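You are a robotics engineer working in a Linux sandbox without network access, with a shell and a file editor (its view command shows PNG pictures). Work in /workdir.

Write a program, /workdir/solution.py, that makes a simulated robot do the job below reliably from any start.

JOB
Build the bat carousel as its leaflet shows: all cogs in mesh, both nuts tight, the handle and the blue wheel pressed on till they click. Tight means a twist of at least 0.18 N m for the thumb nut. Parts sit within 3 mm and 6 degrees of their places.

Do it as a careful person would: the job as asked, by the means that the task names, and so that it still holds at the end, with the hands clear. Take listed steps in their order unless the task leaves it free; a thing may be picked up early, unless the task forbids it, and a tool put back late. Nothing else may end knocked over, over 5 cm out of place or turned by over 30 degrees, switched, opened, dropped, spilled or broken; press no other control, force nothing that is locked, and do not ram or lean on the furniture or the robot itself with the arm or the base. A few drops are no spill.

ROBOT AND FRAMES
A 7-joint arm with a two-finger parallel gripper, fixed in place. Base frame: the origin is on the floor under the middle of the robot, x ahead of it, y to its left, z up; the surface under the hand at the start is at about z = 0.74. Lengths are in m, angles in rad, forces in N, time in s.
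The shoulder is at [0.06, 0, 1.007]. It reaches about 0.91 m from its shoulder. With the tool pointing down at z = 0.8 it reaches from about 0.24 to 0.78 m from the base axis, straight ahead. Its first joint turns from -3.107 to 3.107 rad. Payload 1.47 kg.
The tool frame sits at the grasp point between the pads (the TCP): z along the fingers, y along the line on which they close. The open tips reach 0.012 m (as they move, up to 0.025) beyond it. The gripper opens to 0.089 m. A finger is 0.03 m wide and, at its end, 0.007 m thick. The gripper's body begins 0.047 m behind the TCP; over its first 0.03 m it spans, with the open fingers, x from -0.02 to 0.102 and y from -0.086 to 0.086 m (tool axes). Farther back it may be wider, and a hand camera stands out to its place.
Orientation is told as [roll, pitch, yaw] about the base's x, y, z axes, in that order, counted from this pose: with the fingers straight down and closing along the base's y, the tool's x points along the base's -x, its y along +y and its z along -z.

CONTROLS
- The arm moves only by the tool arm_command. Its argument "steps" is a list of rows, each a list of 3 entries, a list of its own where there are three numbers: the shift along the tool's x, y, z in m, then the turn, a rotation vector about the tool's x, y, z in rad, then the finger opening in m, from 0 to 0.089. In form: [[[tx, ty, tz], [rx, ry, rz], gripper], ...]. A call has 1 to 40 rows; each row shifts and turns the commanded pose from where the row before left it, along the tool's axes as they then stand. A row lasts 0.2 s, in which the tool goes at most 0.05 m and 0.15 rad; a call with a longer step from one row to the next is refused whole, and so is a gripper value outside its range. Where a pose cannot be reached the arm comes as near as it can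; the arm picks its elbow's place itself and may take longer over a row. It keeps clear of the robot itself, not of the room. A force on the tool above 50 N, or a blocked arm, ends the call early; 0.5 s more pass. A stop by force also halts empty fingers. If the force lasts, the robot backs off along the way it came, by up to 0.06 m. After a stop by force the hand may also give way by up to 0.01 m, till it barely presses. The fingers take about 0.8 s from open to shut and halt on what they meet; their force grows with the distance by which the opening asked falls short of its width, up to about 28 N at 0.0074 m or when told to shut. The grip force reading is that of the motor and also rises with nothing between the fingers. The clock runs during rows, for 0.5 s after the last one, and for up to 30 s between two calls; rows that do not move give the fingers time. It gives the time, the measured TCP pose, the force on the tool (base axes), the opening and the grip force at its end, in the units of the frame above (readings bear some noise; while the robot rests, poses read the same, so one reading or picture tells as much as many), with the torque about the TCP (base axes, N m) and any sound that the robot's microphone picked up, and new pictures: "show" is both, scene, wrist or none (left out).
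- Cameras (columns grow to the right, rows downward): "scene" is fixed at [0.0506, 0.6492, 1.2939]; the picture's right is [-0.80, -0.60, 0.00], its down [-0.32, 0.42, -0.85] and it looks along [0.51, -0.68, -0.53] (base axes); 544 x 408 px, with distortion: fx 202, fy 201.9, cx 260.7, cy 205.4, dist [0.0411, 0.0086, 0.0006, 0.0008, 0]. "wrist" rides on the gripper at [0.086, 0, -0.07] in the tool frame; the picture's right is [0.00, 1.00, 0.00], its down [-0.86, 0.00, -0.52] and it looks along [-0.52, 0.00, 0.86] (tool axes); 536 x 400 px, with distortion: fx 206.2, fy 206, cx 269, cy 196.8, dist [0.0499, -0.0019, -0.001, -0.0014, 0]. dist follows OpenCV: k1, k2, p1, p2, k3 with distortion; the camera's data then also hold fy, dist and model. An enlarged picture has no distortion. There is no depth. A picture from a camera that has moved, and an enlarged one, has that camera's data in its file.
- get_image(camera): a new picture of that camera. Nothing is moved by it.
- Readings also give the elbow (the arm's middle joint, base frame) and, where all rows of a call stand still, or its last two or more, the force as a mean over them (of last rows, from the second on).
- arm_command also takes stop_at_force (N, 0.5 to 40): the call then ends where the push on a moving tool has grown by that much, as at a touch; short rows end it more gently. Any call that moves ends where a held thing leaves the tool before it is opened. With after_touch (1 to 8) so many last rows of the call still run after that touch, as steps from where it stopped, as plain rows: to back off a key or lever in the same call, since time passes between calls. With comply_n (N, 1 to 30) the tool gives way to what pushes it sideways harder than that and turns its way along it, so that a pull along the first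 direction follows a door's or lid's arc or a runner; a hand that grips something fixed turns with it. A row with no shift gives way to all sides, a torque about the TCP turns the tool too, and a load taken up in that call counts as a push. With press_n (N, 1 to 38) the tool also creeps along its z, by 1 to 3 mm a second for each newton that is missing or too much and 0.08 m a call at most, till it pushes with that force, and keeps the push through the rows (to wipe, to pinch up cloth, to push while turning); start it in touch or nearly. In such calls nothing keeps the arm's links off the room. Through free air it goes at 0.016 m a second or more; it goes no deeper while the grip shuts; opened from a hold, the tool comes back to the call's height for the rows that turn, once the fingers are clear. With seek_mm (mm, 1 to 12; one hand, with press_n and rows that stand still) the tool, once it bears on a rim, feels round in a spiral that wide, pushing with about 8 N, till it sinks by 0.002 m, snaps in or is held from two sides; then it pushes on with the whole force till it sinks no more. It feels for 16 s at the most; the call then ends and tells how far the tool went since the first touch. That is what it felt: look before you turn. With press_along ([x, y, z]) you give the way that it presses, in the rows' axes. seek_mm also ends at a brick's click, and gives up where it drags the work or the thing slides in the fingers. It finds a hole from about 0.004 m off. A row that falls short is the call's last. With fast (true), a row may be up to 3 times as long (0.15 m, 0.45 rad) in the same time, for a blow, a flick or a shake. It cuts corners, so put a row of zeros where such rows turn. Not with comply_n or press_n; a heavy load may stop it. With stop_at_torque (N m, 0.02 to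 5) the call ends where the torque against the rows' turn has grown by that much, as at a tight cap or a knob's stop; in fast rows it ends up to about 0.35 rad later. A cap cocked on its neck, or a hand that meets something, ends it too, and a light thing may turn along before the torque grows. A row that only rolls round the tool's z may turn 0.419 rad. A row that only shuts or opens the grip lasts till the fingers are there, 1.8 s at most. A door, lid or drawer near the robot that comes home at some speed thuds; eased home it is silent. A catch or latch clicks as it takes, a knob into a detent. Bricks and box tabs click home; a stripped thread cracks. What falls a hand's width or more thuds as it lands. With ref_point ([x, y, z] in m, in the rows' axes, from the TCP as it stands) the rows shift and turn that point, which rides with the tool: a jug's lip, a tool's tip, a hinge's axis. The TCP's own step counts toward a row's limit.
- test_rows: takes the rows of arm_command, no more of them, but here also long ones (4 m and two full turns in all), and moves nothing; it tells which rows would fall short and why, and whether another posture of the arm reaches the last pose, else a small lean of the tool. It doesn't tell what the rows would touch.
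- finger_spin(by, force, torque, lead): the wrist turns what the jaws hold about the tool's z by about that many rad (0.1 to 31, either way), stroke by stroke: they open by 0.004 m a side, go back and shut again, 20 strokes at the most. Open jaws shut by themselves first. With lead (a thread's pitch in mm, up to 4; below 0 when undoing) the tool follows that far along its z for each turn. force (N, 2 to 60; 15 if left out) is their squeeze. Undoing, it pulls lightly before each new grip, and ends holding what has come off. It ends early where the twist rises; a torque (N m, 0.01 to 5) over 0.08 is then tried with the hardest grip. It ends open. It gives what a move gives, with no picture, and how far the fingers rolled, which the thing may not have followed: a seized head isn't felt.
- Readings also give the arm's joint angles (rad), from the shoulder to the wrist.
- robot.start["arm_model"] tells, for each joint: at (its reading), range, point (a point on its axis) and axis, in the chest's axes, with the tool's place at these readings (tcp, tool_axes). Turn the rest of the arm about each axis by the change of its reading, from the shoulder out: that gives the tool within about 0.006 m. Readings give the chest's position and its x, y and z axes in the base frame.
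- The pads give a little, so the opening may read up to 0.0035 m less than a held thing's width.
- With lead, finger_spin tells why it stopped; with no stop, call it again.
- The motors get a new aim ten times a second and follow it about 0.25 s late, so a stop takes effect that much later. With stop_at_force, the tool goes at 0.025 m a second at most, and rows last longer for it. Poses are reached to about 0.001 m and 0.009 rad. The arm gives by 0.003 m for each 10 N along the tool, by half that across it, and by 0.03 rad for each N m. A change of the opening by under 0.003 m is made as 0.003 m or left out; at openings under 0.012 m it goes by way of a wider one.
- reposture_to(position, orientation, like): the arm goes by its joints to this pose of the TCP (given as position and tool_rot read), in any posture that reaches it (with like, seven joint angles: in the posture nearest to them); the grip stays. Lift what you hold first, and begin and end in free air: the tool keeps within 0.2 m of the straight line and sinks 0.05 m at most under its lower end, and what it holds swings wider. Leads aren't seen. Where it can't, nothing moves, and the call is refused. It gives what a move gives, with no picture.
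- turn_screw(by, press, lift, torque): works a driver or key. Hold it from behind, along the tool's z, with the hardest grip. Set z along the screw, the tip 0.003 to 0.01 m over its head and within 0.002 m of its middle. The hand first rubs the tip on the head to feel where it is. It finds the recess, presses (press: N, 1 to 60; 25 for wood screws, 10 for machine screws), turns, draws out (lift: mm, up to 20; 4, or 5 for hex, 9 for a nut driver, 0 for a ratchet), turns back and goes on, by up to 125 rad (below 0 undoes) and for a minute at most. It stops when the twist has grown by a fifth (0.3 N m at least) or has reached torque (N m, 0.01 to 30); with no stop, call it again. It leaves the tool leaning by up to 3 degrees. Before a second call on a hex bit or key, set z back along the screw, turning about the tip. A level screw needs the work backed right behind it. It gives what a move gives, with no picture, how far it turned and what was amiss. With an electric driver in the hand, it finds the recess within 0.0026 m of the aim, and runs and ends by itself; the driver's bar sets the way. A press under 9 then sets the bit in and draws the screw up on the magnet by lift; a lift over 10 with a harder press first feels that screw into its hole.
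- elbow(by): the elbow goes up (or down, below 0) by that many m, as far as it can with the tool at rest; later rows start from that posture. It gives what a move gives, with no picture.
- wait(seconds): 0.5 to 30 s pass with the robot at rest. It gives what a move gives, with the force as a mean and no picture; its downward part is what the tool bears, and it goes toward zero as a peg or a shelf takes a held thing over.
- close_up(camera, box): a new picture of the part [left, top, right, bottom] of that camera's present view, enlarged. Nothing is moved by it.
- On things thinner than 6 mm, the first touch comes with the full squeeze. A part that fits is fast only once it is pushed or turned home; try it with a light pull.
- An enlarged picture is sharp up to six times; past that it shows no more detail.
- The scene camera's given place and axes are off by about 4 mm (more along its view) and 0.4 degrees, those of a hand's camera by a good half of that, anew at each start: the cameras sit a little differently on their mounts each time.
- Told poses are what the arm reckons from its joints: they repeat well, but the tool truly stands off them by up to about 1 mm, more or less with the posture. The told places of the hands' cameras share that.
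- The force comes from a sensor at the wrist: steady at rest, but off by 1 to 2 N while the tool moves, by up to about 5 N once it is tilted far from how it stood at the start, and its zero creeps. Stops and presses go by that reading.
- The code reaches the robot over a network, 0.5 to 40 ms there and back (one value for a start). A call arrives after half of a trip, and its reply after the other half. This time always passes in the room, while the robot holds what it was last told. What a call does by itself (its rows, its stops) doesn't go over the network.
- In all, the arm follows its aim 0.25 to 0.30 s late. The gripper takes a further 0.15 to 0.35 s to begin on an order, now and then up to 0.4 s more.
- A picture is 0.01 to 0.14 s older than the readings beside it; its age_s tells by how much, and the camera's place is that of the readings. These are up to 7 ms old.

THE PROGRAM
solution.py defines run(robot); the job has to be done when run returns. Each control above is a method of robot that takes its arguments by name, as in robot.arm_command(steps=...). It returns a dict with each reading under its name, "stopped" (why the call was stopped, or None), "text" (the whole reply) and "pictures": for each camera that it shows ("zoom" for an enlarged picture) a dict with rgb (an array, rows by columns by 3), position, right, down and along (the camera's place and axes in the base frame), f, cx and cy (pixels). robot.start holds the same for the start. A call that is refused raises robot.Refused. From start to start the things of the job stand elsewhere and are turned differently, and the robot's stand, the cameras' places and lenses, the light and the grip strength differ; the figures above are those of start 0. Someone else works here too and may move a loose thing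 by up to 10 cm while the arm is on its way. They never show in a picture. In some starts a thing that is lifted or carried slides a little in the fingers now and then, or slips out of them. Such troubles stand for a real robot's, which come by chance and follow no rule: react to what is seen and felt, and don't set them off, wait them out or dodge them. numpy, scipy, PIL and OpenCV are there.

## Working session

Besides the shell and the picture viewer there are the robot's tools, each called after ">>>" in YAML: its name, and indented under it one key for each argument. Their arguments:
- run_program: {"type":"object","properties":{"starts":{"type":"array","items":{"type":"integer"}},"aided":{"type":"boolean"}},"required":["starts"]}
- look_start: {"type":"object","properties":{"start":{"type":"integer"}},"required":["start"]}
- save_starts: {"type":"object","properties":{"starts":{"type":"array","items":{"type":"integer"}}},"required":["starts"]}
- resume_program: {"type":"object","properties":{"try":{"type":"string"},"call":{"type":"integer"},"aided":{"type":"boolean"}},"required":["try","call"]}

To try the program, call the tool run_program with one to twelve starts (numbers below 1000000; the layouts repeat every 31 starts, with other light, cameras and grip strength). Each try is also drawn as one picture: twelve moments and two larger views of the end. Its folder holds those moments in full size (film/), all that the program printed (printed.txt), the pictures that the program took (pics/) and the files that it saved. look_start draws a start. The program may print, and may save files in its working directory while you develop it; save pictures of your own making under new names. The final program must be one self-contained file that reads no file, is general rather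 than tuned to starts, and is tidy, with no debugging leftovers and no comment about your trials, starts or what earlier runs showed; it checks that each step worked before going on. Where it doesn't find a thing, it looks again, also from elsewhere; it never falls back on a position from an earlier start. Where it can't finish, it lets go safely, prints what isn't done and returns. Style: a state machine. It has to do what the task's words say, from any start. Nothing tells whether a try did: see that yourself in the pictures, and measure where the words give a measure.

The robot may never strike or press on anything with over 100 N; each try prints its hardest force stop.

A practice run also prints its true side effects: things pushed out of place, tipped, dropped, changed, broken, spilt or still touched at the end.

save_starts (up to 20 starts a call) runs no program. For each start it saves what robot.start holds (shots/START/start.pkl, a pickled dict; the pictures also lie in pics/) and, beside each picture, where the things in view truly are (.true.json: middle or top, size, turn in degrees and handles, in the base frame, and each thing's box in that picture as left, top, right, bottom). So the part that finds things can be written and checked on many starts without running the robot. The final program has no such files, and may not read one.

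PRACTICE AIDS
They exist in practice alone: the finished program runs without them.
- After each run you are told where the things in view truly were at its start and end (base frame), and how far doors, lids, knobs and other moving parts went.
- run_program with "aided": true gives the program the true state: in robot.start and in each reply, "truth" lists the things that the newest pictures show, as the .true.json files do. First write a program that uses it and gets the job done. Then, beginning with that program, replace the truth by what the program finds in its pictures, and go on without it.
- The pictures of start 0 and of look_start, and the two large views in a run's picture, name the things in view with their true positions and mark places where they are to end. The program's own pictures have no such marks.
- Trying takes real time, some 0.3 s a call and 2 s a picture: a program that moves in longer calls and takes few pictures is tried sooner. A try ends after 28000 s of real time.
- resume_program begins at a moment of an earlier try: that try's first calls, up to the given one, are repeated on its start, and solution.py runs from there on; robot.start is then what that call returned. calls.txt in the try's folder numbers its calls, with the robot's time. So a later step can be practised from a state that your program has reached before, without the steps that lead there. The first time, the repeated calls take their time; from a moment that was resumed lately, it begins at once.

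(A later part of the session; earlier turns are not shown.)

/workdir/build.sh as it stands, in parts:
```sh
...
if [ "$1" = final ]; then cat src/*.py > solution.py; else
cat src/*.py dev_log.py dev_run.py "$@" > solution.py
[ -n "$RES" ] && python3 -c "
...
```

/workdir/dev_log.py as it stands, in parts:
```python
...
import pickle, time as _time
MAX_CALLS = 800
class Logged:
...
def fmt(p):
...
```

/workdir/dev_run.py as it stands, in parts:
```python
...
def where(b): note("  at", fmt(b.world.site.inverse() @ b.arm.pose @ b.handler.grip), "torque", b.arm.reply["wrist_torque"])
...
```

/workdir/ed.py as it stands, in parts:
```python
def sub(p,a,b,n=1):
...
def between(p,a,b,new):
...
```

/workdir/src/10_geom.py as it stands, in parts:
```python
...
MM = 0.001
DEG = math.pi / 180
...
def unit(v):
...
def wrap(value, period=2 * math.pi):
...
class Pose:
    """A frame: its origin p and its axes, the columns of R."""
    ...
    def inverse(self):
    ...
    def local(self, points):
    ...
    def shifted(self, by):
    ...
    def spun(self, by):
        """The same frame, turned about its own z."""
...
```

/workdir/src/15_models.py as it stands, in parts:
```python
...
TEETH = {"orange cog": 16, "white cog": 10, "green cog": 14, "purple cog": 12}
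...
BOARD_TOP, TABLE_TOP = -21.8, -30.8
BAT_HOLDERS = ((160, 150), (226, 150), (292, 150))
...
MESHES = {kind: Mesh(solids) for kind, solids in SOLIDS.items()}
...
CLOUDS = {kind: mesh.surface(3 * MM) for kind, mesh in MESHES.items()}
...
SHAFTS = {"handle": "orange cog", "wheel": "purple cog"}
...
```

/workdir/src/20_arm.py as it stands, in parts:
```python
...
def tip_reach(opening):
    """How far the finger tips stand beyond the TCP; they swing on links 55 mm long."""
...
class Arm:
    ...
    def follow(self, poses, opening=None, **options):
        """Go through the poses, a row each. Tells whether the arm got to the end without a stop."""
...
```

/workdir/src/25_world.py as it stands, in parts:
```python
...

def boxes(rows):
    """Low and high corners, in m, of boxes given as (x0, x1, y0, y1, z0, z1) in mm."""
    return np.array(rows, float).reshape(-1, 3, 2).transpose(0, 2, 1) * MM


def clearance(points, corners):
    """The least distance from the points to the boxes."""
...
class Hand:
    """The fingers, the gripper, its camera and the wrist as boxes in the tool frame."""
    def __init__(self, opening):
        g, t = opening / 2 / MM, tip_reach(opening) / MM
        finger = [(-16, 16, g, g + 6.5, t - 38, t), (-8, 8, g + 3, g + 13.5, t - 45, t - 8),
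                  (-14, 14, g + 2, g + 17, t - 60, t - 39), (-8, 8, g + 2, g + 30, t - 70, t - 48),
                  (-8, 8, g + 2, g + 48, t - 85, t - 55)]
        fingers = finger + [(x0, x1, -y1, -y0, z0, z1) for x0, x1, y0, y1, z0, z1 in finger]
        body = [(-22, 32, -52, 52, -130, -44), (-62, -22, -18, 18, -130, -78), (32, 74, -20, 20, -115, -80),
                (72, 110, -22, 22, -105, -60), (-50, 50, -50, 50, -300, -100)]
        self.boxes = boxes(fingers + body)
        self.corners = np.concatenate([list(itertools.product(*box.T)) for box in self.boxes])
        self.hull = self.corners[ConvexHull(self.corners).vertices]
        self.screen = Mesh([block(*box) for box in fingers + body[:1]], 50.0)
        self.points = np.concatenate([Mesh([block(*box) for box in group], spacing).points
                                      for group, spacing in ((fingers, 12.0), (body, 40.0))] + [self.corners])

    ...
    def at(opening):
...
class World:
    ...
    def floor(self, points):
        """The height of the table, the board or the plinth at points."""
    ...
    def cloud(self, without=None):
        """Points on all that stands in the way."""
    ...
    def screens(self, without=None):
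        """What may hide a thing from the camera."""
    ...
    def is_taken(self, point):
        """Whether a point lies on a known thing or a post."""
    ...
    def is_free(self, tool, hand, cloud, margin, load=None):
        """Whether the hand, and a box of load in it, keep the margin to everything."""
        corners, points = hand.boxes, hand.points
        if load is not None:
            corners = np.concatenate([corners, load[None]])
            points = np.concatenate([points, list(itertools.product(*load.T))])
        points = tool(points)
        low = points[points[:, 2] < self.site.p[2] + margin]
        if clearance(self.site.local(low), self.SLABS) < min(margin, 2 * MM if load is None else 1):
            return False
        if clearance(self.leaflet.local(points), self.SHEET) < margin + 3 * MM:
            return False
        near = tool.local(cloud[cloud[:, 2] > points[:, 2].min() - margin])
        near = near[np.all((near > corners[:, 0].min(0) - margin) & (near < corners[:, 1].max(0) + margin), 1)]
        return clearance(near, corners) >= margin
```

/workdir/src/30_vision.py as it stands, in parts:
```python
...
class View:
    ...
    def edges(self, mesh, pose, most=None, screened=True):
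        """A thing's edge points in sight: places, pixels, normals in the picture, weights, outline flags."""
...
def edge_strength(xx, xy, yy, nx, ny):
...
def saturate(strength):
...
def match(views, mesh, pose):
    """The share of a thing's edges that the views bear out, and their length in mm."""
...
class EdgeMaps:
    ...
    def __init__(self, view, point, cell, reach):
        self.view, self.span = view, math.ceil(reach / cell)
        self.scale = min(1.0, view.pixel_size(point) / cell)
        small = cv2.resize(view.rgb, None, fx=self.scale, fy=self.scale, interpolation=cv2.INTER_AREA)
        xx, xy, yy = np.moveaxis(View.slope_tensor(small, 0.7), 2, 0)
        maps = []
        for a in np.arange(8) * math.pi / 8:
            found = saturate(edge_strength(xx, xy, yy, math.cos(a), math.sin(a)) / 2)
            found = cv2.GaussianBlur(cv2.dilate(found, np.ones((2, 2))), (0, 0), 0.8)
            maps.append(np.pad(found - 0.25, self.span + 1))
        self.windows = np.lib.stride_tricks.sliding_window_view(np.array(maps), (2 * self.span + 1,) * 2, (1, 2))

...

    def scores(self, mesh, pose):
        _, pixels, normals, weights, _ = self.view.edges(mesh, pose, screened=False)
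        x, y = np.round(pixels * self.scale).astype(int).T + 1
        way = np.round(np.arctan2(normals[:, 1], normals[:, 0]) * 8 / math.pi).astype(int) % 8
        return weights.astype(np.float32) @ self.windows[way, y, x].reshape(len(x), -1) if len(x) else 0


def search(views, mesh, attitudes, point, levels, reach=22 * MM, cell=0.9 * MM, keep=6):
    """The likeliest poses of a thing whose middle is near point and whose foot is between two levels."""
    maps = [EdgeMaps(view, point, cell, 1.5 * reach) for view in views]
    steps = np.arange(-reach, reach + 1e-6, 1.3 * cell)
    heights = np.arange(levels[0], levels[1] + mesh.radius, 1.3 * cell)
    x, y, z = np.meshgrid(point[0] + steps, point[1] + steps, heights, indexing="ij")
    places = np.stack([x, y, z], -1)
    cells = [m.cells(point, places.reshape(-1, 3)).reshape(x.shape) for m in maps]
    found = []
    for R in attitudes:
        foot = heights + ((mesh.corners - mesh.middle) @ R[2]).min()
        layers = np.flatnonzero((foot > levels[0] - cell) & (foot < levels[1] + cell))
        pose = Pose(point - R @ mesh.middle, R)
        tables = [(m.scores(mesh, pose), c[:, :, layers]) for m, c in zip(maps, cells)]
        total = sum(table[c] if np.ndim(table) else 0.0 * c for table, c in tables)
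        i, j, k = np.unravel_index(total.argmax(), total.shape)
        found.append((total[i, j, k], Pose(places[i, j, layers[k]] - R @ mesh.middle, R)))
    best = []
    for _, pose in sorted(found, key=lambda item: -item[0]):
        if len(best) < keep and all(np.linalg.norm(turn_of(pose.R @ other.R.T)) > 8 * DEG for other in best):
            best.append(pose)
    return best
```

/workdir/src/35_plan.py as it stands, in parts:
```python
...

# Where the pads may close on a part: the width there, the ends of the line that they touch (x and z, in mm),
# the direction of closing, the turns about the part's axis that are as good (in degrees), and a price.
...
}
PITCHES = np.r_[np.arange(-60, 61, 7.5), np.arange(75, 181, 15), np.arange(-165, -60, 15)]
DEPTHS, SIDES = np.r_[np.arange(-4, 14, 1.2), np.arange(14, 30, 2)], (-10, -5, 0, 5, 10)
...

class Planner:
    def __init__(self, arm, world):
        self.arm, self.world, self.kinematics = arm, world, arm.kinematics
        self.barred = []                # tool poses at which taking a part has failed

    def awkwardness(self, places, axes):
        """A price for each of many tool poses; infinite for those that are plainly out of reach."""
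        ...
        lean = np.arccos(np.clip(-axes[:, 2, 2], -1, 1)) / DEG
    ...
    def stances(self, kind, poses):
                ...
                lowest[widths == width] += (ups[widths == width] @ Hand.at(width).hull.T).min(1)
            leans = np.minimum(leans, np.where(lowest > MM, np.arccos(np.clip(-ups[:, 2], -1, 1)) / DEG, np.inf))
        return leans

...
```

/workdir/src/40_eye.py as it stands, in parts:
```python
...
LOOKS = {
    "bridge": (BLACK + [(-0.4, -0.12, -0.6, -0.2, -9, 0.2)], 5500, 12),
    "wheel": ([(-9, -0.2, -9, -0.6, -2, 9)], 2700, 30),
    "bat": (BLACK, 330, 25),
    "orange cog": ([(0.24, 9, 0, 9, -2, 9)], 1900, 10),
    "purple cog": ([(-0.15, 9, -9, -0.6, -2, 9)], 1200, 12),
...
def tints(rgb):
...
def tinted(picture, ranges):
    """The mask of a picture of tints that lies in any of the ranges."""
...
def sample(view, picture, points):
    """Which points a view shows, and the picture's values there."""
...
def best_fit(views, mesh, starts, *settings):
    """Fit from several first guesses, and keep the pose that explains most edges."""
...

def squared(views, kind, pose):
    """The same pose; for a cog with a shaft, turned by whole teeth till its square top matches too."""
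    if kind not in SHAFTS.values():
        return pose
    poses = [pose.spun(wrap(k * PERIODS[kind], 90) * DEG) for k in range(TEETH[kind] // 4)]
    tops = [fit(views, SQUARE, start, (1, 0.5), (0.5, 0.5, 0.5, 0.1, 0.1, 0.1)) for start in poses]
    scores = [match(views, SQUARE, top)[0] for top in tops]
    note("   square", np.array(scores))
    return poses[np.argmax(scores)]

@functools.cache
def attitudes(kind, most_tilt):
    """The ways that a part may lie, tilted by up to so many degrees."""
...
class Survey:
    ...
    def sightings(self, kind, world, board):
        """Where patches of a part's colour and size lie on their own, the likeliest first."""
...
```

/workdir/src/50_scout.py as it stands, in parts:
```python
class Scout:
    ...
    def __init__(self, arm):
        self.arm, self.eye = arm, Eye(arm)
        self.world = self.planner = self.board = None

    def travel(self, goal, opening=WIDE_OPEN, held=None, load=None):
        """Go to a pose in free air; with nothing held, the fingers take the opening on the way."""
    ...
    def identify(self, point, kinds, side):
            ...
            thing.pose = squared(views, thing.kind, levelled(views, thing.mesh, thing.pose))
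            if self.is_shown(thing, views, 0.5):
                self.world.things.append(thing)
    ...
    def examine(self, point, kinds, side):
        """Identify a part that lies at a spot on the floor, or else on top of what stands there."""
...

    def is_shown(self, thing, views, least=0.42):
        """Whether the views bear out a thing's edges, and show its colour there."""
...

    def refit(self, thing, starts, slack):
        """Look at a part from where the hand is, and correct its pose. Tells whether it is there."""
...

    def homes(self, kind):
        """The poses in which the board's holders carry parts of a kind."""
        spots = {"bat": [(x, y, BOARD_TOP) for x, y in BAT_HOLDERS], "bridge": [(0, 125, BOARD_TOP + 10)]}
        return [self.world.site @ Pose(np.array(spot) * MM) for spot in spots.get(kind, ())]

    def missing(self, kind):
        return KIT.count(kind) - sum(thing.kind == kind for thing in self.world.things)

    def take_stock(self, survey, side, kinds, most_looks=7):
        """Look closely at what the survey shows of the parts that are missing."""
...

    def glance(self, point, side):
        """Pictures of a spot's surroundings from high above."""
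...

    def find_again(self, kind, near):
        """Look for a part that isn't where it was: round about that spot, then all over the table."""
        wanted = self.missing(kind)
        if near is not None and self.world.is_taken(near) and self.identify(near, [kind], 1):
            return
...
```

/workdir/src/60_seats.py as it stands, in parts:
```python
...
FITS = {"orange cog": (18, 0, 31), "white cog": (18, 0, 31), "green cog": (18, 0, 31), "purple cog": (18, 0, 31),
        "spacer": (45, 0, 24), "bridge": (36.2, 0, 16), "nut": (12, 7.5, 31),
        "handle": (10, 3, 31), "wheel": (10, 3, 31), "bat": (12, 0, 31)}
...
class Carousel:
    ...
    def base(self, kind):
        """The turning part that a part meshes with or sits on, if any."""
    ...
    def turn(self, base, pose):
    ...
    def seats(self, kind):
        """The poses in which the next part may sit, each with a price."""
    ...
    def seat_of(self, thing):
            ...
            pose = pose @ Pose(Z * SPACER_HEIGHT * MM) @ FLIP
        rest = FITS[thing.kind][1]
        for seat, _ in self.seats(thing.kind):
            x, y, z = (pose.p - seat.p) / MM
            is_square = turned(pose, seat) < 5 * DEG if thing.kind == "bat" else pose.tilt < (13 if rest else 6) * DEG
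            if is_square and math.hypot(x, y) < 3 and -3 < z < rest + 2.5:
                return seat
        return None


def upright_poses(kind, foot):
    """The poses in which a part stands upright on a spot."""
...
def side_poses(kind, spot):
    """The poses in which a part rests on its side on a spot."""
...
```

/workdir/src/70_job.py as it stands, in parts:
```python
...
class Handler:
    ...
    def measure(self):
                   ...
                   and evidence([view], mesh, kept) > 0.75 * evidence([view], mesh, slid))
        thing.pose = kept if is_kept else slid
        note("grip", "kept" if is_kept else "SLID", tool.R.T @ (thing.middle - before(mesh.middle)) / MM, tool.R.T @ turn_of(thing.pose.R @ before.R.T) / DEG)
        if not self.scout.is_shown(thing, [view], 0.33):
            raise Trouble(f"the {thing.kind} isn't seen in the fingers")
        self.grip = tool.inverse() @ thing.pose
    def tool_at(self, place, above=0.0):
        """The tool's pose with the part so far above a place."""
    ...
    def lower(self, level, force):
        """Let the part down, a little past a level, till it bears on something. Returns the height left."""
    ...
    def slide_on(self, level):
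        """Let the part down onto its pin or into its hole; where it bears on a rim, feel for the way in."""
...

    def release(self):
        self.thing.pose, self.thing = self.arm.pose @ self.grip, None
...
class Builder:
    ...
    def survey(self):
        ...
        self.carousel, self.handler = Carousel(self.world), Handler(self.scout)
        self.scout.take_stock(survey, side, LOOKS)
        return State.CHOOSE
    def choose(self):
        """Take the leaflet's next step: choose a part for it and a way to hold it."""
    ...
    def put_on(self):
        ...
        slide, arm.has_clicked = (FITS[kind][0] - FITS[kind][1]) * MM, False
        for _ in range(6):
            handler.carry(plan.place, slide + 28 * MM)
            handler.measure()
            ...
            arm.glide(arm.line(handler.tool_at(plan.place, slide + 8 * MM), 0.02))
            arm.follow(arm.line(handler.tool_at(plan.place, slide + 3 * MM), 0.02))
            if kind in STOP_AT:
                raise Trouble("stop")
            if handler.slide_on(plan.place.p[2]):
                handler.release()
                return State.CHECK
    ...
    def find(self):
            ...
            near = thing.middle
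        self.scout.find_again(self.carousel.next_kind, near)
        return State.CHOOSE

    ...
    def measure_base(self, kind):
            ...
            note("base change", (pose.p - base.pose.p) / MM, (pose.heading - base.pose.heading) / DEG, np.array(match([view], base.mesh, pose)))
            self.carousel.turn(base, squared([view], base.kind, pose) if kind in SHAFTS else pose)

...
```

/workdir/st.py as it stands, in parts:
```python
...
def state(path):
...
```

```bash
cd /workdir && cat > e1.py <<'EOF'
from ed import *
# --- hand and grips
sub('src/25_world.py', 'finger = [(-16, 16, g, g + 6.5', 'finger = [(-15.2, 15.2, g, g + 6.5')
sub('src/25_world.py', 'min(margin, 2 * MM if load is None else 1)', '(FLOOR_MARGIN if margin < 10 * MM else margin)')
sub('src/25_world.py', 'def boxes(rows):', 'FLOOR_MARGIN = 0.6 * MM                 # of fingers that are let down gently\n\n\ndef boxes(rows):')
between('src/35_plan.py', '# Where the pads may close', 'PITCHES = ', '''# Where the pads may close on a part: the width there and the ends of the line that they touch, in mm;
# the direction of closing; the turns about the part's axis that are as good, in degrees; and a price.
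ROUND = np.arange(0, 360, 15)
HUB = (15.9, (0, 0, 8), (0, 0, 22), Y, ROUND)
SHAFT = (9.9, (0, 0, 22), (0, 0, 50), Y, ROUND)
GRIPS = {
    "orange cog": [(*SHAFT, 0), (*HUB, 0.3)],
    "purple cog": [(*SHAFT, 0), (*HUB, 0.3)],
    "white cog": [(*HUB, 0)],
    "green cog": [(*HUB, 0)],
    "spacer": [(17.9, (0, 0, 0), (0, 0, 25), Y, ROUND, 0), (24.8, (-9, 0, 12.5), (9, 0, 12.5), Z, [0], 1)],
    "bridge": [(21.9, (0, 0, 0), (0, 0, 8), Y, [0], 0)],
    "nut": [(26.9, (0, 0, 4.8), (0, 0, 13.8), Y, ROUND[1::2], 0), (13.8, (-8, 0, 7), (8, 0, 7), Z, [0], 1)],
    "handle": [(17.8, (0, 0, 0), (0, 0, 14), Y, [0], 0), (38.3, (10.25, 0, 6), (10.25, 0, 14), X, [-7, 0, 7], 1),
               (13.9, (-8, 0, 7), (8, 0, 7), Z, [0], 1), (29.8, (18.5, 0, 15), (27.5, 0, 15), Z, [0], 1.5)],
    "wheel": [(57.5, (0, 0, 23.2), (0, 0, 37.8), Y, ROUND + 7.5, 0), (16, (0, 0, 0), (0, 0, 23), Y, ROUND, 1)],
    "bat": [(6, (0, 0, 19.5), (0, 0, 31.5), Y, [0], 0), (33.6, (0, -2.4, 37.6), (0, 2.4, 37.6), X, [0, 180], 1.5)],
}
''')
between('src/35_plan.py', '@functools.cache\ndef holds', 'class Planner', '''def placings(length, pitch):
    """Where the middle of a touching line may lie on the pad, as depth and side in mm, and the length touched.

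    Round parts would be wedged under the pad's very edge; a thin ridge is just taken with its end or corner.
    """
    cos, sin = math.cos(pitch * DEG), math.sin(pitch * DEG)
    if length < 6:
        return [(2.1 * cos, np.sign(sin) * (2.1 * abs(sin) - 15), 4)] if cos > 0 else []
    line, found = np.linspace(-length / 2, length / 2, 40), []
    for depth, side in itertools.product(DEPTHS, SIDES):
        deep, across = depth - line * cos, side - line * sin
        found.append((depth, side, length * np.mean((np.abs(across) < 13.5) & (deep > 1) & (deep < 33))))
    return [placing for placing in found if placing[2] > 3]


@functools.cache
def holds(kind):
    """Every way of holding a part: the tool's places and axes in its frame, the widths and the prices."""
    places, axes, widths, costs = [], [], [], []
    for width, start, end, closing, ways, price in GRIPS[kind]:
        hand, tip = Hand.at((width + 4) * MM), tip_reach(width * MM)
        middle, down = np.add(start, end) / 2 * MM, unit(np.subtract(start, end))
        spins = turn(Z * np.array(ways)[:, None] * DEG)
        for across, pitch in itertools.product([closing] if len(ways) > 3 else [closing, -closing], PITCHES):
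            R = np.c_[np.cross(across, down), across, down] @ turn(Y * pitch * DEG)
            for depth, side, touch in placings(math.dist(start, end), pitch):
                hold = Pose(middle - R @ (side * MM, 0, tip - depth * MM), R)
                if clearance(hold.local(CLOUDS[kind]), hand.boxes) > 1.4 * MM:
                    cost = price + 0.3 * max(0, 9 - touch) + 0.04 * max(0, 24 - touch) + 0.03 * abs(side)
                    pivot = middle * (1, 0, 1)
                    places.append(pivot + spins @ (hold.p - pivot))
                    axes.append(spins @ R)
                    widths += [width * MM] * len(ways)
                    costs += [cost + 0.01 * abs(depth - 10)] * len(ways)
    return np.concatenate(places), np.concatenate(axes), np.array(widths), np.array(costs)


''')
sub('src/35_plan.py', '''                    pivot = middle * (1, 0, 1)
                    places.append(pivot + spins @ (hold.p - pivot))
''', '''                    places.append(middle + spins @ (hold.p - middle))
''')
sub('src/35_plan.py', 'np.where(lowest > MM,', 'np.where(lowest > FLOOR_MARGIN,')
# --- wheel heading
between('src/40_eye.py', 'def squared(views, kind, pose):', '    poses = [pose.spun(wrap', '''def squared(views, kind, pose):
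    """The same pose, turned about its axis till the wheel's holes or a cog's square top match too."""
    if kind == "wheel":
        starts = [pose.spun(a * DEG) for a in np.arange(-60, 60, 7.5)]
        return best_fit(views, MESHES[kind], starts, (2, 1, 0.5), (0.1, 0.1, 0.05, 0.1, 0.1, 5), pose.R)
    if kind not in SHAFTS.values():
        return pose
''')
sub('src/70_job.py', 'squared([view], base.kind, pose) if kind in SHAFTS else pose', 'pose if kind in TEETH else squared([view], base.kind, pose)')
sub('src/70_job.py', '''        thing.pose = kept if is_kept else slid
''', '''        thing.pose = kept if is_kept else slid
        if thing.kind == "wheel" and thing.pose.tilt < 10 * DEG:
            thing.pose = squared([view], thing.kind, thing.pose)
''')
# --- colour
between('src/50_scout.py', '    def is_shown(self', '    def refit', '''    def has_colour(self, thing, views):
        """Whether any of the views shows a thing's colour where it should be."""
        points = thing.cloud[::3]
        for view in views:
            mask = cv2.dilate(tinted(tints(view.rgb) - self.board, LOOKS[thing.kind][0]), np.ones((3, 3)))
            if np.sum(sample(view, mask, points)[1] > 0) > 0.08 * len(points):
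                return True
        return False

    def is_shown(self, thing, views, least=0.42, sure=0.55):
        """Whether the views bear out a thing's edges and, unless that is beyond doubt, its colour."""
        share, length = match(views, thing.mesh, thing.pose)
        return share > least and length > 25 and (share > sure or self.has_colour(thing, views))

''')
sub('src/50_scout.py', 'self.is_shown(thing, views, 0.5)', 'self.is_shown(thing, views, 0.48, 1)')
sub('src/70_job.py', 'self.scout.is_shown(thing, [view], 0.33)', 'self.scout.is_shown(thing, [view], 0.33, 0.45)')
# --- search ignores the edges of known things
sub('src/30_vision.py', '''        maps = []
        for a in np.arange(8) * math.pi / 8:
            found = saturate(edge_strength(xx, xy, yy, math.cos(a), math.sin(a)) / 2)
''', '''        known = np.zeros((8,) + xx.shape, np.uint8)     # edges of things that are accounted for
        for mesh, pose in view.screens[:-1]:
            way, y, x, _ = self.marks(mesh, pose, True)
            for side in (-1, 0, 1):
                known[(way + side) % 8, y, x] = 1
        maps = []
        for a, taken in zip(np.arange(8) * math.pi / 8, known):
            found = saturate(edge_strength(xx, xy, yy, math.cos(a), math.sin(a)) / 2)
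            found = np.where(cv2.dilate(taken, np.ones((3, 3))), np.minimum(found, 0.25), found)
''')
between('src/30_vision.py', '    def scores(self, mesh, pose):', '\n\ndef search', '''    def marks(self, mesh, pose, screened):
        """A thing's edge points on the grid: their directions, rows, columns and weights."""
        _, pixels, normals, weights, _ = self.view.edges(mesh, pose, screened=screened)
        x, y = np.minimum(np.round(pixels * self.scale), np.floor(self.view.size * self.scale) - 1).astype(int).T
        return np.round(np.arctan2(normals[:, 1], normals[:, 0]) * 8 / math.pi).astype(int) % 8, y, x, weights

    def scores(self, mesh, pose):
        way, y, x, weights = self.marks(mesh, pose, False)
        return weights.astype(np.float32) @ self.windows[way, y + 1, x + 1].reshape(len(x), -1) if len(x) else 0
''')
# --- homes and seats as first guesses; sightings before empty holders when looking again
between('src/50_scout.py', '    def homes(self, kind):', '    def missing', '''    def homes(self, kind):
        """The poses in which the board's holders, or the carousel, may carry a part of a kind."""
        spots = {"bat": [(x, y, BOARD_TOP) for x, y in BAT_HOLDERS], "bridge": [(0, 125, BOARD_TOP + 10)]}
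        return [self.world.site @ Pose(np.array(spot) * MM) for spot in spots.get(kind, ())] + self.seats

''')
sub('src/50_scout.py', '''        self.world = self.planner = self.board = None
''', '''        self.world = self.planner = self.board = None
        self.seats = []                 # those of the part that is being looked for again
''')
between('src/50_scout.py', '    def take_stock', '    def glance', '''    def take_stock(self, survey, side, kinds, most_looks=7, at_home=False):
        """Look closely at what the survey shows of the parts that are missing."""
        for kind in kinds:
            tried = []
            while self.missing(kind) and len(tried) < most_looks:
                points = [home(MESHES[kind].middle) for home in self.homes(kind) if at_home]
                points = [point for point in points if not self.world.is_taken(point)]
                points += survey.sightings(kind, self.world, self.board)
                points = [point for point in points if all(math.dist(point, other) > 0.015 for other in tried)]
                if not points:
                    break
                tried.append(points[0])
                self.examine(points[0], [k for k in LOOKS if LOOKS[k][0] is LOOKS[kind][0] and self.missing(k)], side)

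''')
sub('src/70_job.py', 'self.scout.take_stock(survey, side, LOOKS)', 'self.scout.take_stock(survey, side, LOOKS, at_home=True)')
sub('src/50_scout.py', 'def find_again(self, kind, near):', 'def find_again(self, kind, near, seats):')
sub('src/50_scout.py', '        wanted = self.missing(kind)\n', '        wanted, self.seats = self.missing(kind), seats\n')
sub('src/70_job.py', '''        self.scout.find_again(self.carousel.next_kind, near)
''', '''        kind = self.carousel.next_kind
        self.scout.find_again(kind, near, [seat for seat, _ in self.carousel.seats(kind)])
''')
# --- bats: dabbing, and their play in the holes
sub('src/70_job.py', '''    def release(self):''', '''    def dab_in(self, level, spread):
        """Dab the part down at spots on a spiral till it finds its hole; rubbing would drag the wheel round."""
        first = self.arm.aim
        for k in range(1, 15):
            if self.lower(level, 2) < 6 * MM:
                return self.lower(level, 4) < 2 * MM
            aside = turn(Z * 2.4 * k) @ X * spread * math.sqrt(k)
            self.arm.follow([Pose(np.r_[self.arm.aim.p[:2], first.p[2]], first.R)] + [first.shifted(aside)] * 2)
        return False

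    def release(self):''')
sub('src/70_job.py', '        for _ in range(6):\n            handler.carry', '        for attempt in range(6):\n            handler.carry')
sub('src/70_job.py', '''            if handler.slide_on(plan.place.p[2]):
''', '''            level = plan.place.p[2]
            if handler.dab_in(level, (0.6 + 0.1 * attempt) * MM) if kind == "bat" else handler.slide_on(level):
''')
sub('src/70_job.py', 'handler.tool_at(plan.place, slide + 3 * MM)', 'handler.tool_at(plan.place, slide + 2.5 * MM)')
between('src/60_seats.py', '        rest = FITS[thing.kind][1]\n', '        return None\n\n\ndef upright', '''        rest = FITS[thing.kind][1]
        most_tilt, most_off = (13, 3) if rest else (8, 4.5) if thing.kind == "bat" else (6, 3)
        for seat, _ in self.seats(thing.kind):
            x, y, z = (pose.p - seat.p) / MM
            is_turned = thing.kind == "bat" and abs(wrap(pose.heading - seat.heading)) > 4 * DEG
            if pose.tilt < most_tilt * DEG and math.hypot(x, y) < most_off and -3 < z < rest + 2.5 and not is_turned:
                return seat
''')
sub('dev_log.py', 'MAX_CALLS = 800', 'MAX_CALLS = 1300')
EOF
python3 e1.py && ./build.sh && cat > t_plan.py <<'EOF'
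from st import *
import time
for k in GRIPS:
    t=time.time(); h=holds(k); print(k, len(h[2]), {round(w*1000,1): int((h[2]==w).sum()) for w in np.unique(h[2])}, round(time.time()-t,1))
b = state(sorted(glob.glob('runs/024_start6/state_*.pkl'))[-1])
bat = [t for t in b.world.things if t.kind=='bat' and t not in b.carousel.parts][0]
print(len(b.carousel.parts), fmt(b.world.site.inverse() @ bat.pose))
for spot in [(-280,-140,-30.8),(220,110,-21.8),(200,0,-21.8),(0,-130,-30.8)]:
  for pose in side_poses('bat', b.world.site(np.array(spot)*MM))[:12:2]:
    bat.pose = pose; t=time.time()
    try: b.choose(); p=b.plan; a, c = bat.pose @ p.hold, p.place @ p.hold
    except Trouble as e: print(e); continue
    print(spot, np.round(b.world.site.inverse().R @ pose.axis,1), b.direct, f'w{p.width/MM:.0f} open{p.opening/MM:.0f} cost {p.cost:.2f} lean {180-a.tilt/DEG:.0f}->{180-c.tilt/DEG:.0f} camup {a.R[2,0]:.1f}', f'{time.time()-t:.1f}s')
EOF
python3 t_plan.py
```

```text
2074 solution.py
orange cog 35976 {np.float64(9.9): 29640, np.float64(15.9): 6336} 4.5
purple cog 37152 {np.float64(9.9): 30528, np.float64(15.9): 6624} 2.4
white cog 6864 {np.float64(15.9): 6864} 0.9
green cog 6432 {np.float64(15.9): 6432} 1.2
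spacer 90736 {np.float64(17.9): 83856, np.float64(24.8): 6880} 1.8
bridge 3326 {np.float64(21.9): 3326} 3.3
nut 43476 {np.float64(13.8): 6684, np.float64(26.9): 36792} 1.9
handle 32954 {np.float64(13.9): 2086, np.float64(17.8): 6580, np.float64(29.8): 6132, np.float64(38.3): 18156} 5.2
wheel 88800 {np.float64(16.0): 9648, np.float64(57.5): 79152} 4.4
bat 6476 {np.float64(6.0): 6392, np.float64(33.6): 84} 1.0
13 [-266.4 -104.5 -27.8] tilt 90.2 head 148.4
(-280, -140, -30.8) [1. 0. 0.] True w34 open48 cost 9.02 lean 53->38 camup 0.8 0.1s
(-280, -140, -30.8) [0.5 0.9 0. ] True w34 open48 cost 9.24 lean 53->38 camup 0.8 0.1s
(-280, -140, -30.8) [-0.5  0.9  0. ] False w34 open48 cost 4.17 lean 0->0 camup 0.0 0.1s
(-280, -140, -30.8) [-1. -0.  0.] True w34 open48 cost 9.47 lean 53->38 camup 0.8 0.1s
(-280, -140, -30.8) [-0.5 -0.9  0. ] True w34 open48 cost 9.07 lean 53->38 camup 0.8 0.1s
(-280, -140, -30.8) [ 0.5 -0.9  0. ] False w34 open48 cost 4.13 lean 0->0 camup -0.0 0.2s
(220, 110, -21.8) [1. 0. 0.] True w34 open40 cost 10.73 lean 53->38 camup 0.8 0.1s
(220, 110, -21.8) [0.5 0.9 0. ] False w34 open48 cost 5.12 lean 8->8 camup -0.1 0.1s
(220, 110, -21.8) [-0.5  0.9  0. ] False w34 open43 cost 5.66 lean 8->8 camup -0.1 0.1s
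(220, 110, -21.8) [-1. -0.  0.] True w34 open43 cost 9.57 lean 53->38 camup 0.8 0.1s
(220, 110, -21.8) [-0.5 -0.9  0. ] False w34 open48 cost 4.13 lean 0->0 camup -0.0 0.1s
(220, 110, -21.8) [ 0.5 -0.9  0. ] True w34 open48 cost 9.01 lean 53->38 camup 0.8 0.1s
(200, 0, -21.8) [1. 0. 0.] True w34 open43 cost 9.74 lean 53->38 camup 0.8 0.1s
(200, 0, -21.8) [0.5 0.9 0. ] False w34 open48 cost 4.17 lean 0->0 camup 0.0 0.1s
(200, 0, -21.8) [-0.5  0.9  0. ] False w34 open48 cost 4.22 lean 0->0 camup 0.0 0.1s
(200, 0, -21.8) [-1. -0.  0.] False w34 open48 cost 4.23 lean 0->0 camup -0.0 0.1s
(200, 0, -21.8) [-0.5 -0.9  0. ] False w34 open48 cost 4.13 lean 0->0 camup -0.0 0.1s
(200, 0, -21.8) [ 0.5 -0.9  0. ] True w34 open48 cost 9.02 lean 53->38 camup 0.8 0.1s
(0, -130, -30.8) [1. 0. 0.] True w34 open48 cost 9.08 lean 53->38 camup 0.8 0.1s
(0, -130, -30.8) [0.5 0.9 0. ] False w34 open48 cost 4.34 lean 0->0 camup -0.0 0.1s
(0, -130, -30.8) [-0.5  0.9  0. ] False w34 open48 cost 4.18 lean 0->0 camup 0.0 0.1s
(0, -130, -30.8) [-1. -0.  0.] True w34 open48 cost 9.22 lean 53->38 camup 0.8 0.1s
(0, -130, -30.8) [-0.5 -0.9  0. ] False w34 open48 cost 4.17 lean 0->0 camup -0.0 0.2s
(0, -130, -30.8) [ 0.5 -0.9  0. ] False w34 open48 cost 4.13 lean 0->0 camup -0.0 0.2s
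```

```bash
cd /workdir && ls && wc -l src/*.py && cat build.sh && cat dev_log.py dev_run.py
```

```text
D0.pkl
base.py
build.sh
cam0.pkl
data
dev.py
dev_collect.py
dev_log.py
dev_run.py
e1.py
ed.py
fitdev.py
kin.py
lg.py
meas.py
meas2.py
mont.py
pics
runs
shots
solution.py
src
st.py
start0
t_bat.py
t_bat2.py
t_col.py
t_fits.py
t_leaf.py
t_mount.py
t_plan.py
t_search.py
t_survey.py
t_tiles.py
tab.py
tab2.py
tab3.py
v
vt.py
x_bat.py
x_leaf.py
x_nut.py
x_press.py
x_step.py
x_stock.py
  188 src/10_geom.py
  123 src/15_models.py
  172 src/20_arm.py
  117 src/25_world.py
  214 src/30_vision.py
  203 src/35_plan.py
  206 src/40_eye.py
  187 src/50_scout.py
  107 src/60_seats.py
  438 src/70_job.py
 1955 total
#!/bin/bash
# build.sh [extra.py ...]      dev build;   RES=runs/X/state_N.pkl build.sh   resume build;   build.sh final
cd /workdir
if [ "$1" = final ]; then cat src/*.py > solution.py; else
cat src/*.py dev_log.py dev_run.py "$@" > solution.py
[ -n "$RES" ] && python3 -c "
import pickle,base64,re
d=pickle.load(open('$RES','rb')); d['n']=int(re.search(r'state_(\d+)','$RES').group(1)); print('RESUME =',repr(base64.b64encode(pickle.dumps(d)).decode()))" >> solution.py
fi
python3 -c "import solution" && wc -l solution.py


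# ---- dev only
import pickle, time as _time
MAX_CALLS = 1300
class Logged:
    def __init__(s, robot):
        s._r = robot; s.start = robot.start; s.Refused = robot.Refused; s.f = open('log.txt', 'w'); s.n = s.count = 0; s.last = robot.start
    def note(s, *a):
        print(*a, file=s.f, flush=True)
    def __getattr__(s, name):
        def call(**k):
            s.n += 1; s.count += 1
            if s.count > MAX_CALLS: raise SystemExit('dev call cap')
            brief = {a: (len(v) if a == 'steps' else np.round(v, 4).tolist() if isinstance(v, (list, float)) else v) for a, v in k.items()}
            if 'steps' in k: brief['sum'] = (np.sum([r[0] for r in k['steps']], 0) * 1000).round(1).tolist(); brief['g'] = round(k['steps'][-1][2] * 1000, 1)
            try: r = getattr(s._r, name)(**k)
            except s.Refused as e:
                s.n -= 1; s.note('   REFUSED', name, brief, e); raise
            s.last = r
            if name in ('close_up', 'get_image'): return r
            known = ('time_s', 'position', 'tool_rot', 'force:', 'wrist_torque', 'finger_gap', 'grip_force', 'joint angles', 'elbow:', 'chest')
            extra = ' | '.join(l for l in r['text'].split('\n') if not l.startswith(known + ('joints allow', 'mean force', 'truth')) and l.strip())
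            s.note(f'   #{s.n}', name.replace('arm_command', 'arm'), str(brief).replace("'", ''), '->', r.get('position'), 'F', r.get('force'), 'gap', r.get('finger_gap'), 'j', np.round(r.get('joint angles', [0] * 7), 1)[[2, 5, 6]], extra)
            return r
        return call

import os
VIEWS = []; LOG = [None]
def note(*a):
    LOG[0].note(*[np.round(x, 2) if isinstance(x, (float, np.ndarray, np.floating)) else x for x in a])
def flush_views(keep=2):
    while len(VIEWS) > keep:
        v = VIEWS.pop(0)
        if not v.drawn and v.n > 0 and False: continue
        im = v.rgb[:, :, ::-1].copy()
        for m, p in v.drawn.values():
            for u in v.edges(m, p)[1]: cv2.circle(im, tuple(int(a) for a in u * 16), 10, (255, 255, 0), -1, cv2.LINE_AA, 4)
        cv2.putText(im, str(v.n), (4, 18), 0, 0.6, (255, 255, 255), 2)
        cv2.imwrite(f'ov_{v.n:04d}.jpg', im)
_frame = Eye.frame
def frame(self, *a, **k):
    flush_views(14); v = _frame(self, *a, **k); v.drawn = {}; v.n = LOG[0].n; VIEWS.append(v); return v
Eye.frame = frame
def _record(f):
    def g(views, mesh, *a, **k):
        p = f(views, mesh, *a, **k)
        for v in views:
            if hasattr(v, 'drawn'): v.drawn[id(mesh)] = (mesh, p)
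        return p
    return g
fit = _record(fit); best_fit = _record(best_fit)
def fmt(p):
    return f'[{p.p[0]/MM:.1f} {p.p[1]/MM:.1f} {p.p[2]/MM:.1f}] tilt {p.tilt/DEG:.1f} head {p.heading/DEG:.1f}'
NAMES = {'spacer': 'spacer pillar', 'bridge': 'bridge bar', 'bat': 'flying bat', 'nut': 'thumb nut', 'handle': 'winding handle', 'wheel': 'bat wheel'}
def true_off(thing):
    T = [t for t in LOG[0].last.get('truth') or [] if t['name'] == NAMES.get(thing.kind, thing.kind)]
    if not T: return ''
    t = min(T, key=lambda t: math.dist(t['centre'], thing.middle))
    return f"true {np.round((t['centre'] - thing.middle) / MM).astype(int).tolist()} tilt {t.get('tilt')} yaw {wrap(t.get('yaw', 0) - thing.pose.heading / DEG, 360):.0f}"
_shown = Scout.is_shown
def is_shown(self, thing, views, *a, **k):
    ok = _shown(self, thing, views, *a, **k)
    note('  shown' if ok else '  NOT shown', thing.kind, fmt(self.world.site.inverse() @ thing.pose), '%.2f/%.0f' % match(views, thing.mesh, thing.pose), 'pic', views[-1].n, true_off(thing))
    return ok
Scout.is_shown = is_shown

STOP_AT = ()
import traceback
def dump(b, tag):
    W = b.world
    if W is None: return
    P = lambda p: None if p is None else (p.p, p.R)
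    pickle.dump(dict(site=P(W.site), leaf=P(W.leaflet), clutter=W.clutter, things=[(t.kind, P(t.pose), t in b.carousel.parts) for t in W.things],
        parts=[W.things.index(t) for t in b.carousel.parts], lens=P(b.scout.eye.lens), board=b.scout.board, aim=P(b.arm.aim), error=P(b.arm.error), opening=b.arm.opening,
        start={k: (v if k != 'pictures' else {'wrist': {a: (c if a != 'rgb' else np.zeros((400, 536, 0))) for a, c in v['wrist'].items()}}) for k, v in b.start.items() if k != 'truth'}), open(f'state_{tag}.pkl', 'wb'))
def restore(robot, blob):
    import base64
    d = pickle.loads(base64.b64decode(blob)); now = robot.start; robot.start = d['start']; robot.n = d.get('n', 0)
    b = Builder(robot); b.start = d['start']; b.arm.reply = now; b.arm.aim = Pose(*d['aim']); b.arm.error = Pose(*d['error']); b.arm.opening = d['opening']
    W = b.world = b.scout.world = World(Pose(*d['site'])); W.leaflet = Pose(*d['leaf']); W.clutter = d['clutter']
    for k, p, f in d['things']: W.things.append(Thing(k, Pose(*p))); W.things[-1].fitted = f
    b.planner = b.scout.planner = Planner(b.arm, W); b.carousel = Carousel(W); b.carousel.parts = [W.things[i] for i in d['parts']]
    b.handler = Handler(b.scout); b.scout.eye.lens = Pose(*d['lens']); b.scout.board = d['board']
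    return b
def _trace(name):
    f = getattr(Builder, name)
    def g(self):
        if name == 'choose': dump(self, f'{LOG[0].n:04d}')
        t0 = _time.process_time()
        if name not in ('choose', 'tick_off'): note(f'== {name} {self.thing.kind if self.thing else ""} (after call {LOG[0].n})')
        try: r = f(self)
        except Trouble as e:
            note('TROUBLE', e)
            if str(e) == 'stop': EXPERIMENT(self); raise SystemExit('stop')
            raise
        if name == 'choose' and r is State.PICK:
            p = self.plan; a, c = self.thing.pose @ p.hold, p.place @ p.hold
            note(f'== choose (call {LOG[0].n}) {self.thing.kind} direct={self.direct} w{p.width/MM:.0f} open{p.opening/MM:.0f} cost {p.cost:.2f} lean {180-a.tilt/DEG:.0f}->{180-c.tilt/DEG:.0f} tip', p.hold([0, 0, tip_reach(p.width)]) / MM, f'cpu {_time.process_time()-t0:.1f}')
        return r
    setattr(Builder, name, g)
for _s in State:
    if hasattr(Builder, _s.value): _trace(_s.value)
RESUME = None
def truth(b, *names):
    r = b.arm.robot.get_image(camera="wrist")
    for t in r.get("truth", []):
        if any(n in t["name"] for n in names) and math.dist(t["centre"][:2], b.arm.pose.p[:2]) < 0.09: note("   truth", t["name"], np.round(b.world.site.local(t["centre"]) / MM, 1), "yaw", t.get("yaw"), "tilt", t.get("tilt"))
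def where(b): note("  at", fmt(b.world.site.inverse() @ b.arm.pose @ b.handler.grip), "torque", b.arm.reply["wrist_torque"])
def EXPERIMENT(b): pass
def run(robot):
    robot = LOG[0] = Logged(robot); t0 = _time.process_time(); b = None
    try:
        if RESUME: b = restore(robot, RESUME); b.run(State.CHOOSE)
        else: b = Builder(robot); b.start = robot.start; b.run()
    except (Exception, SystemExit):
        note(traceback.format_exc()); print(traceback.format_exc()[-400:])
    finally:
        flush_views(0); print('parts', len(b.carousel.parts) if b and b.carousel else 0, 'cpu', round(_time.process_time() - t0))
```

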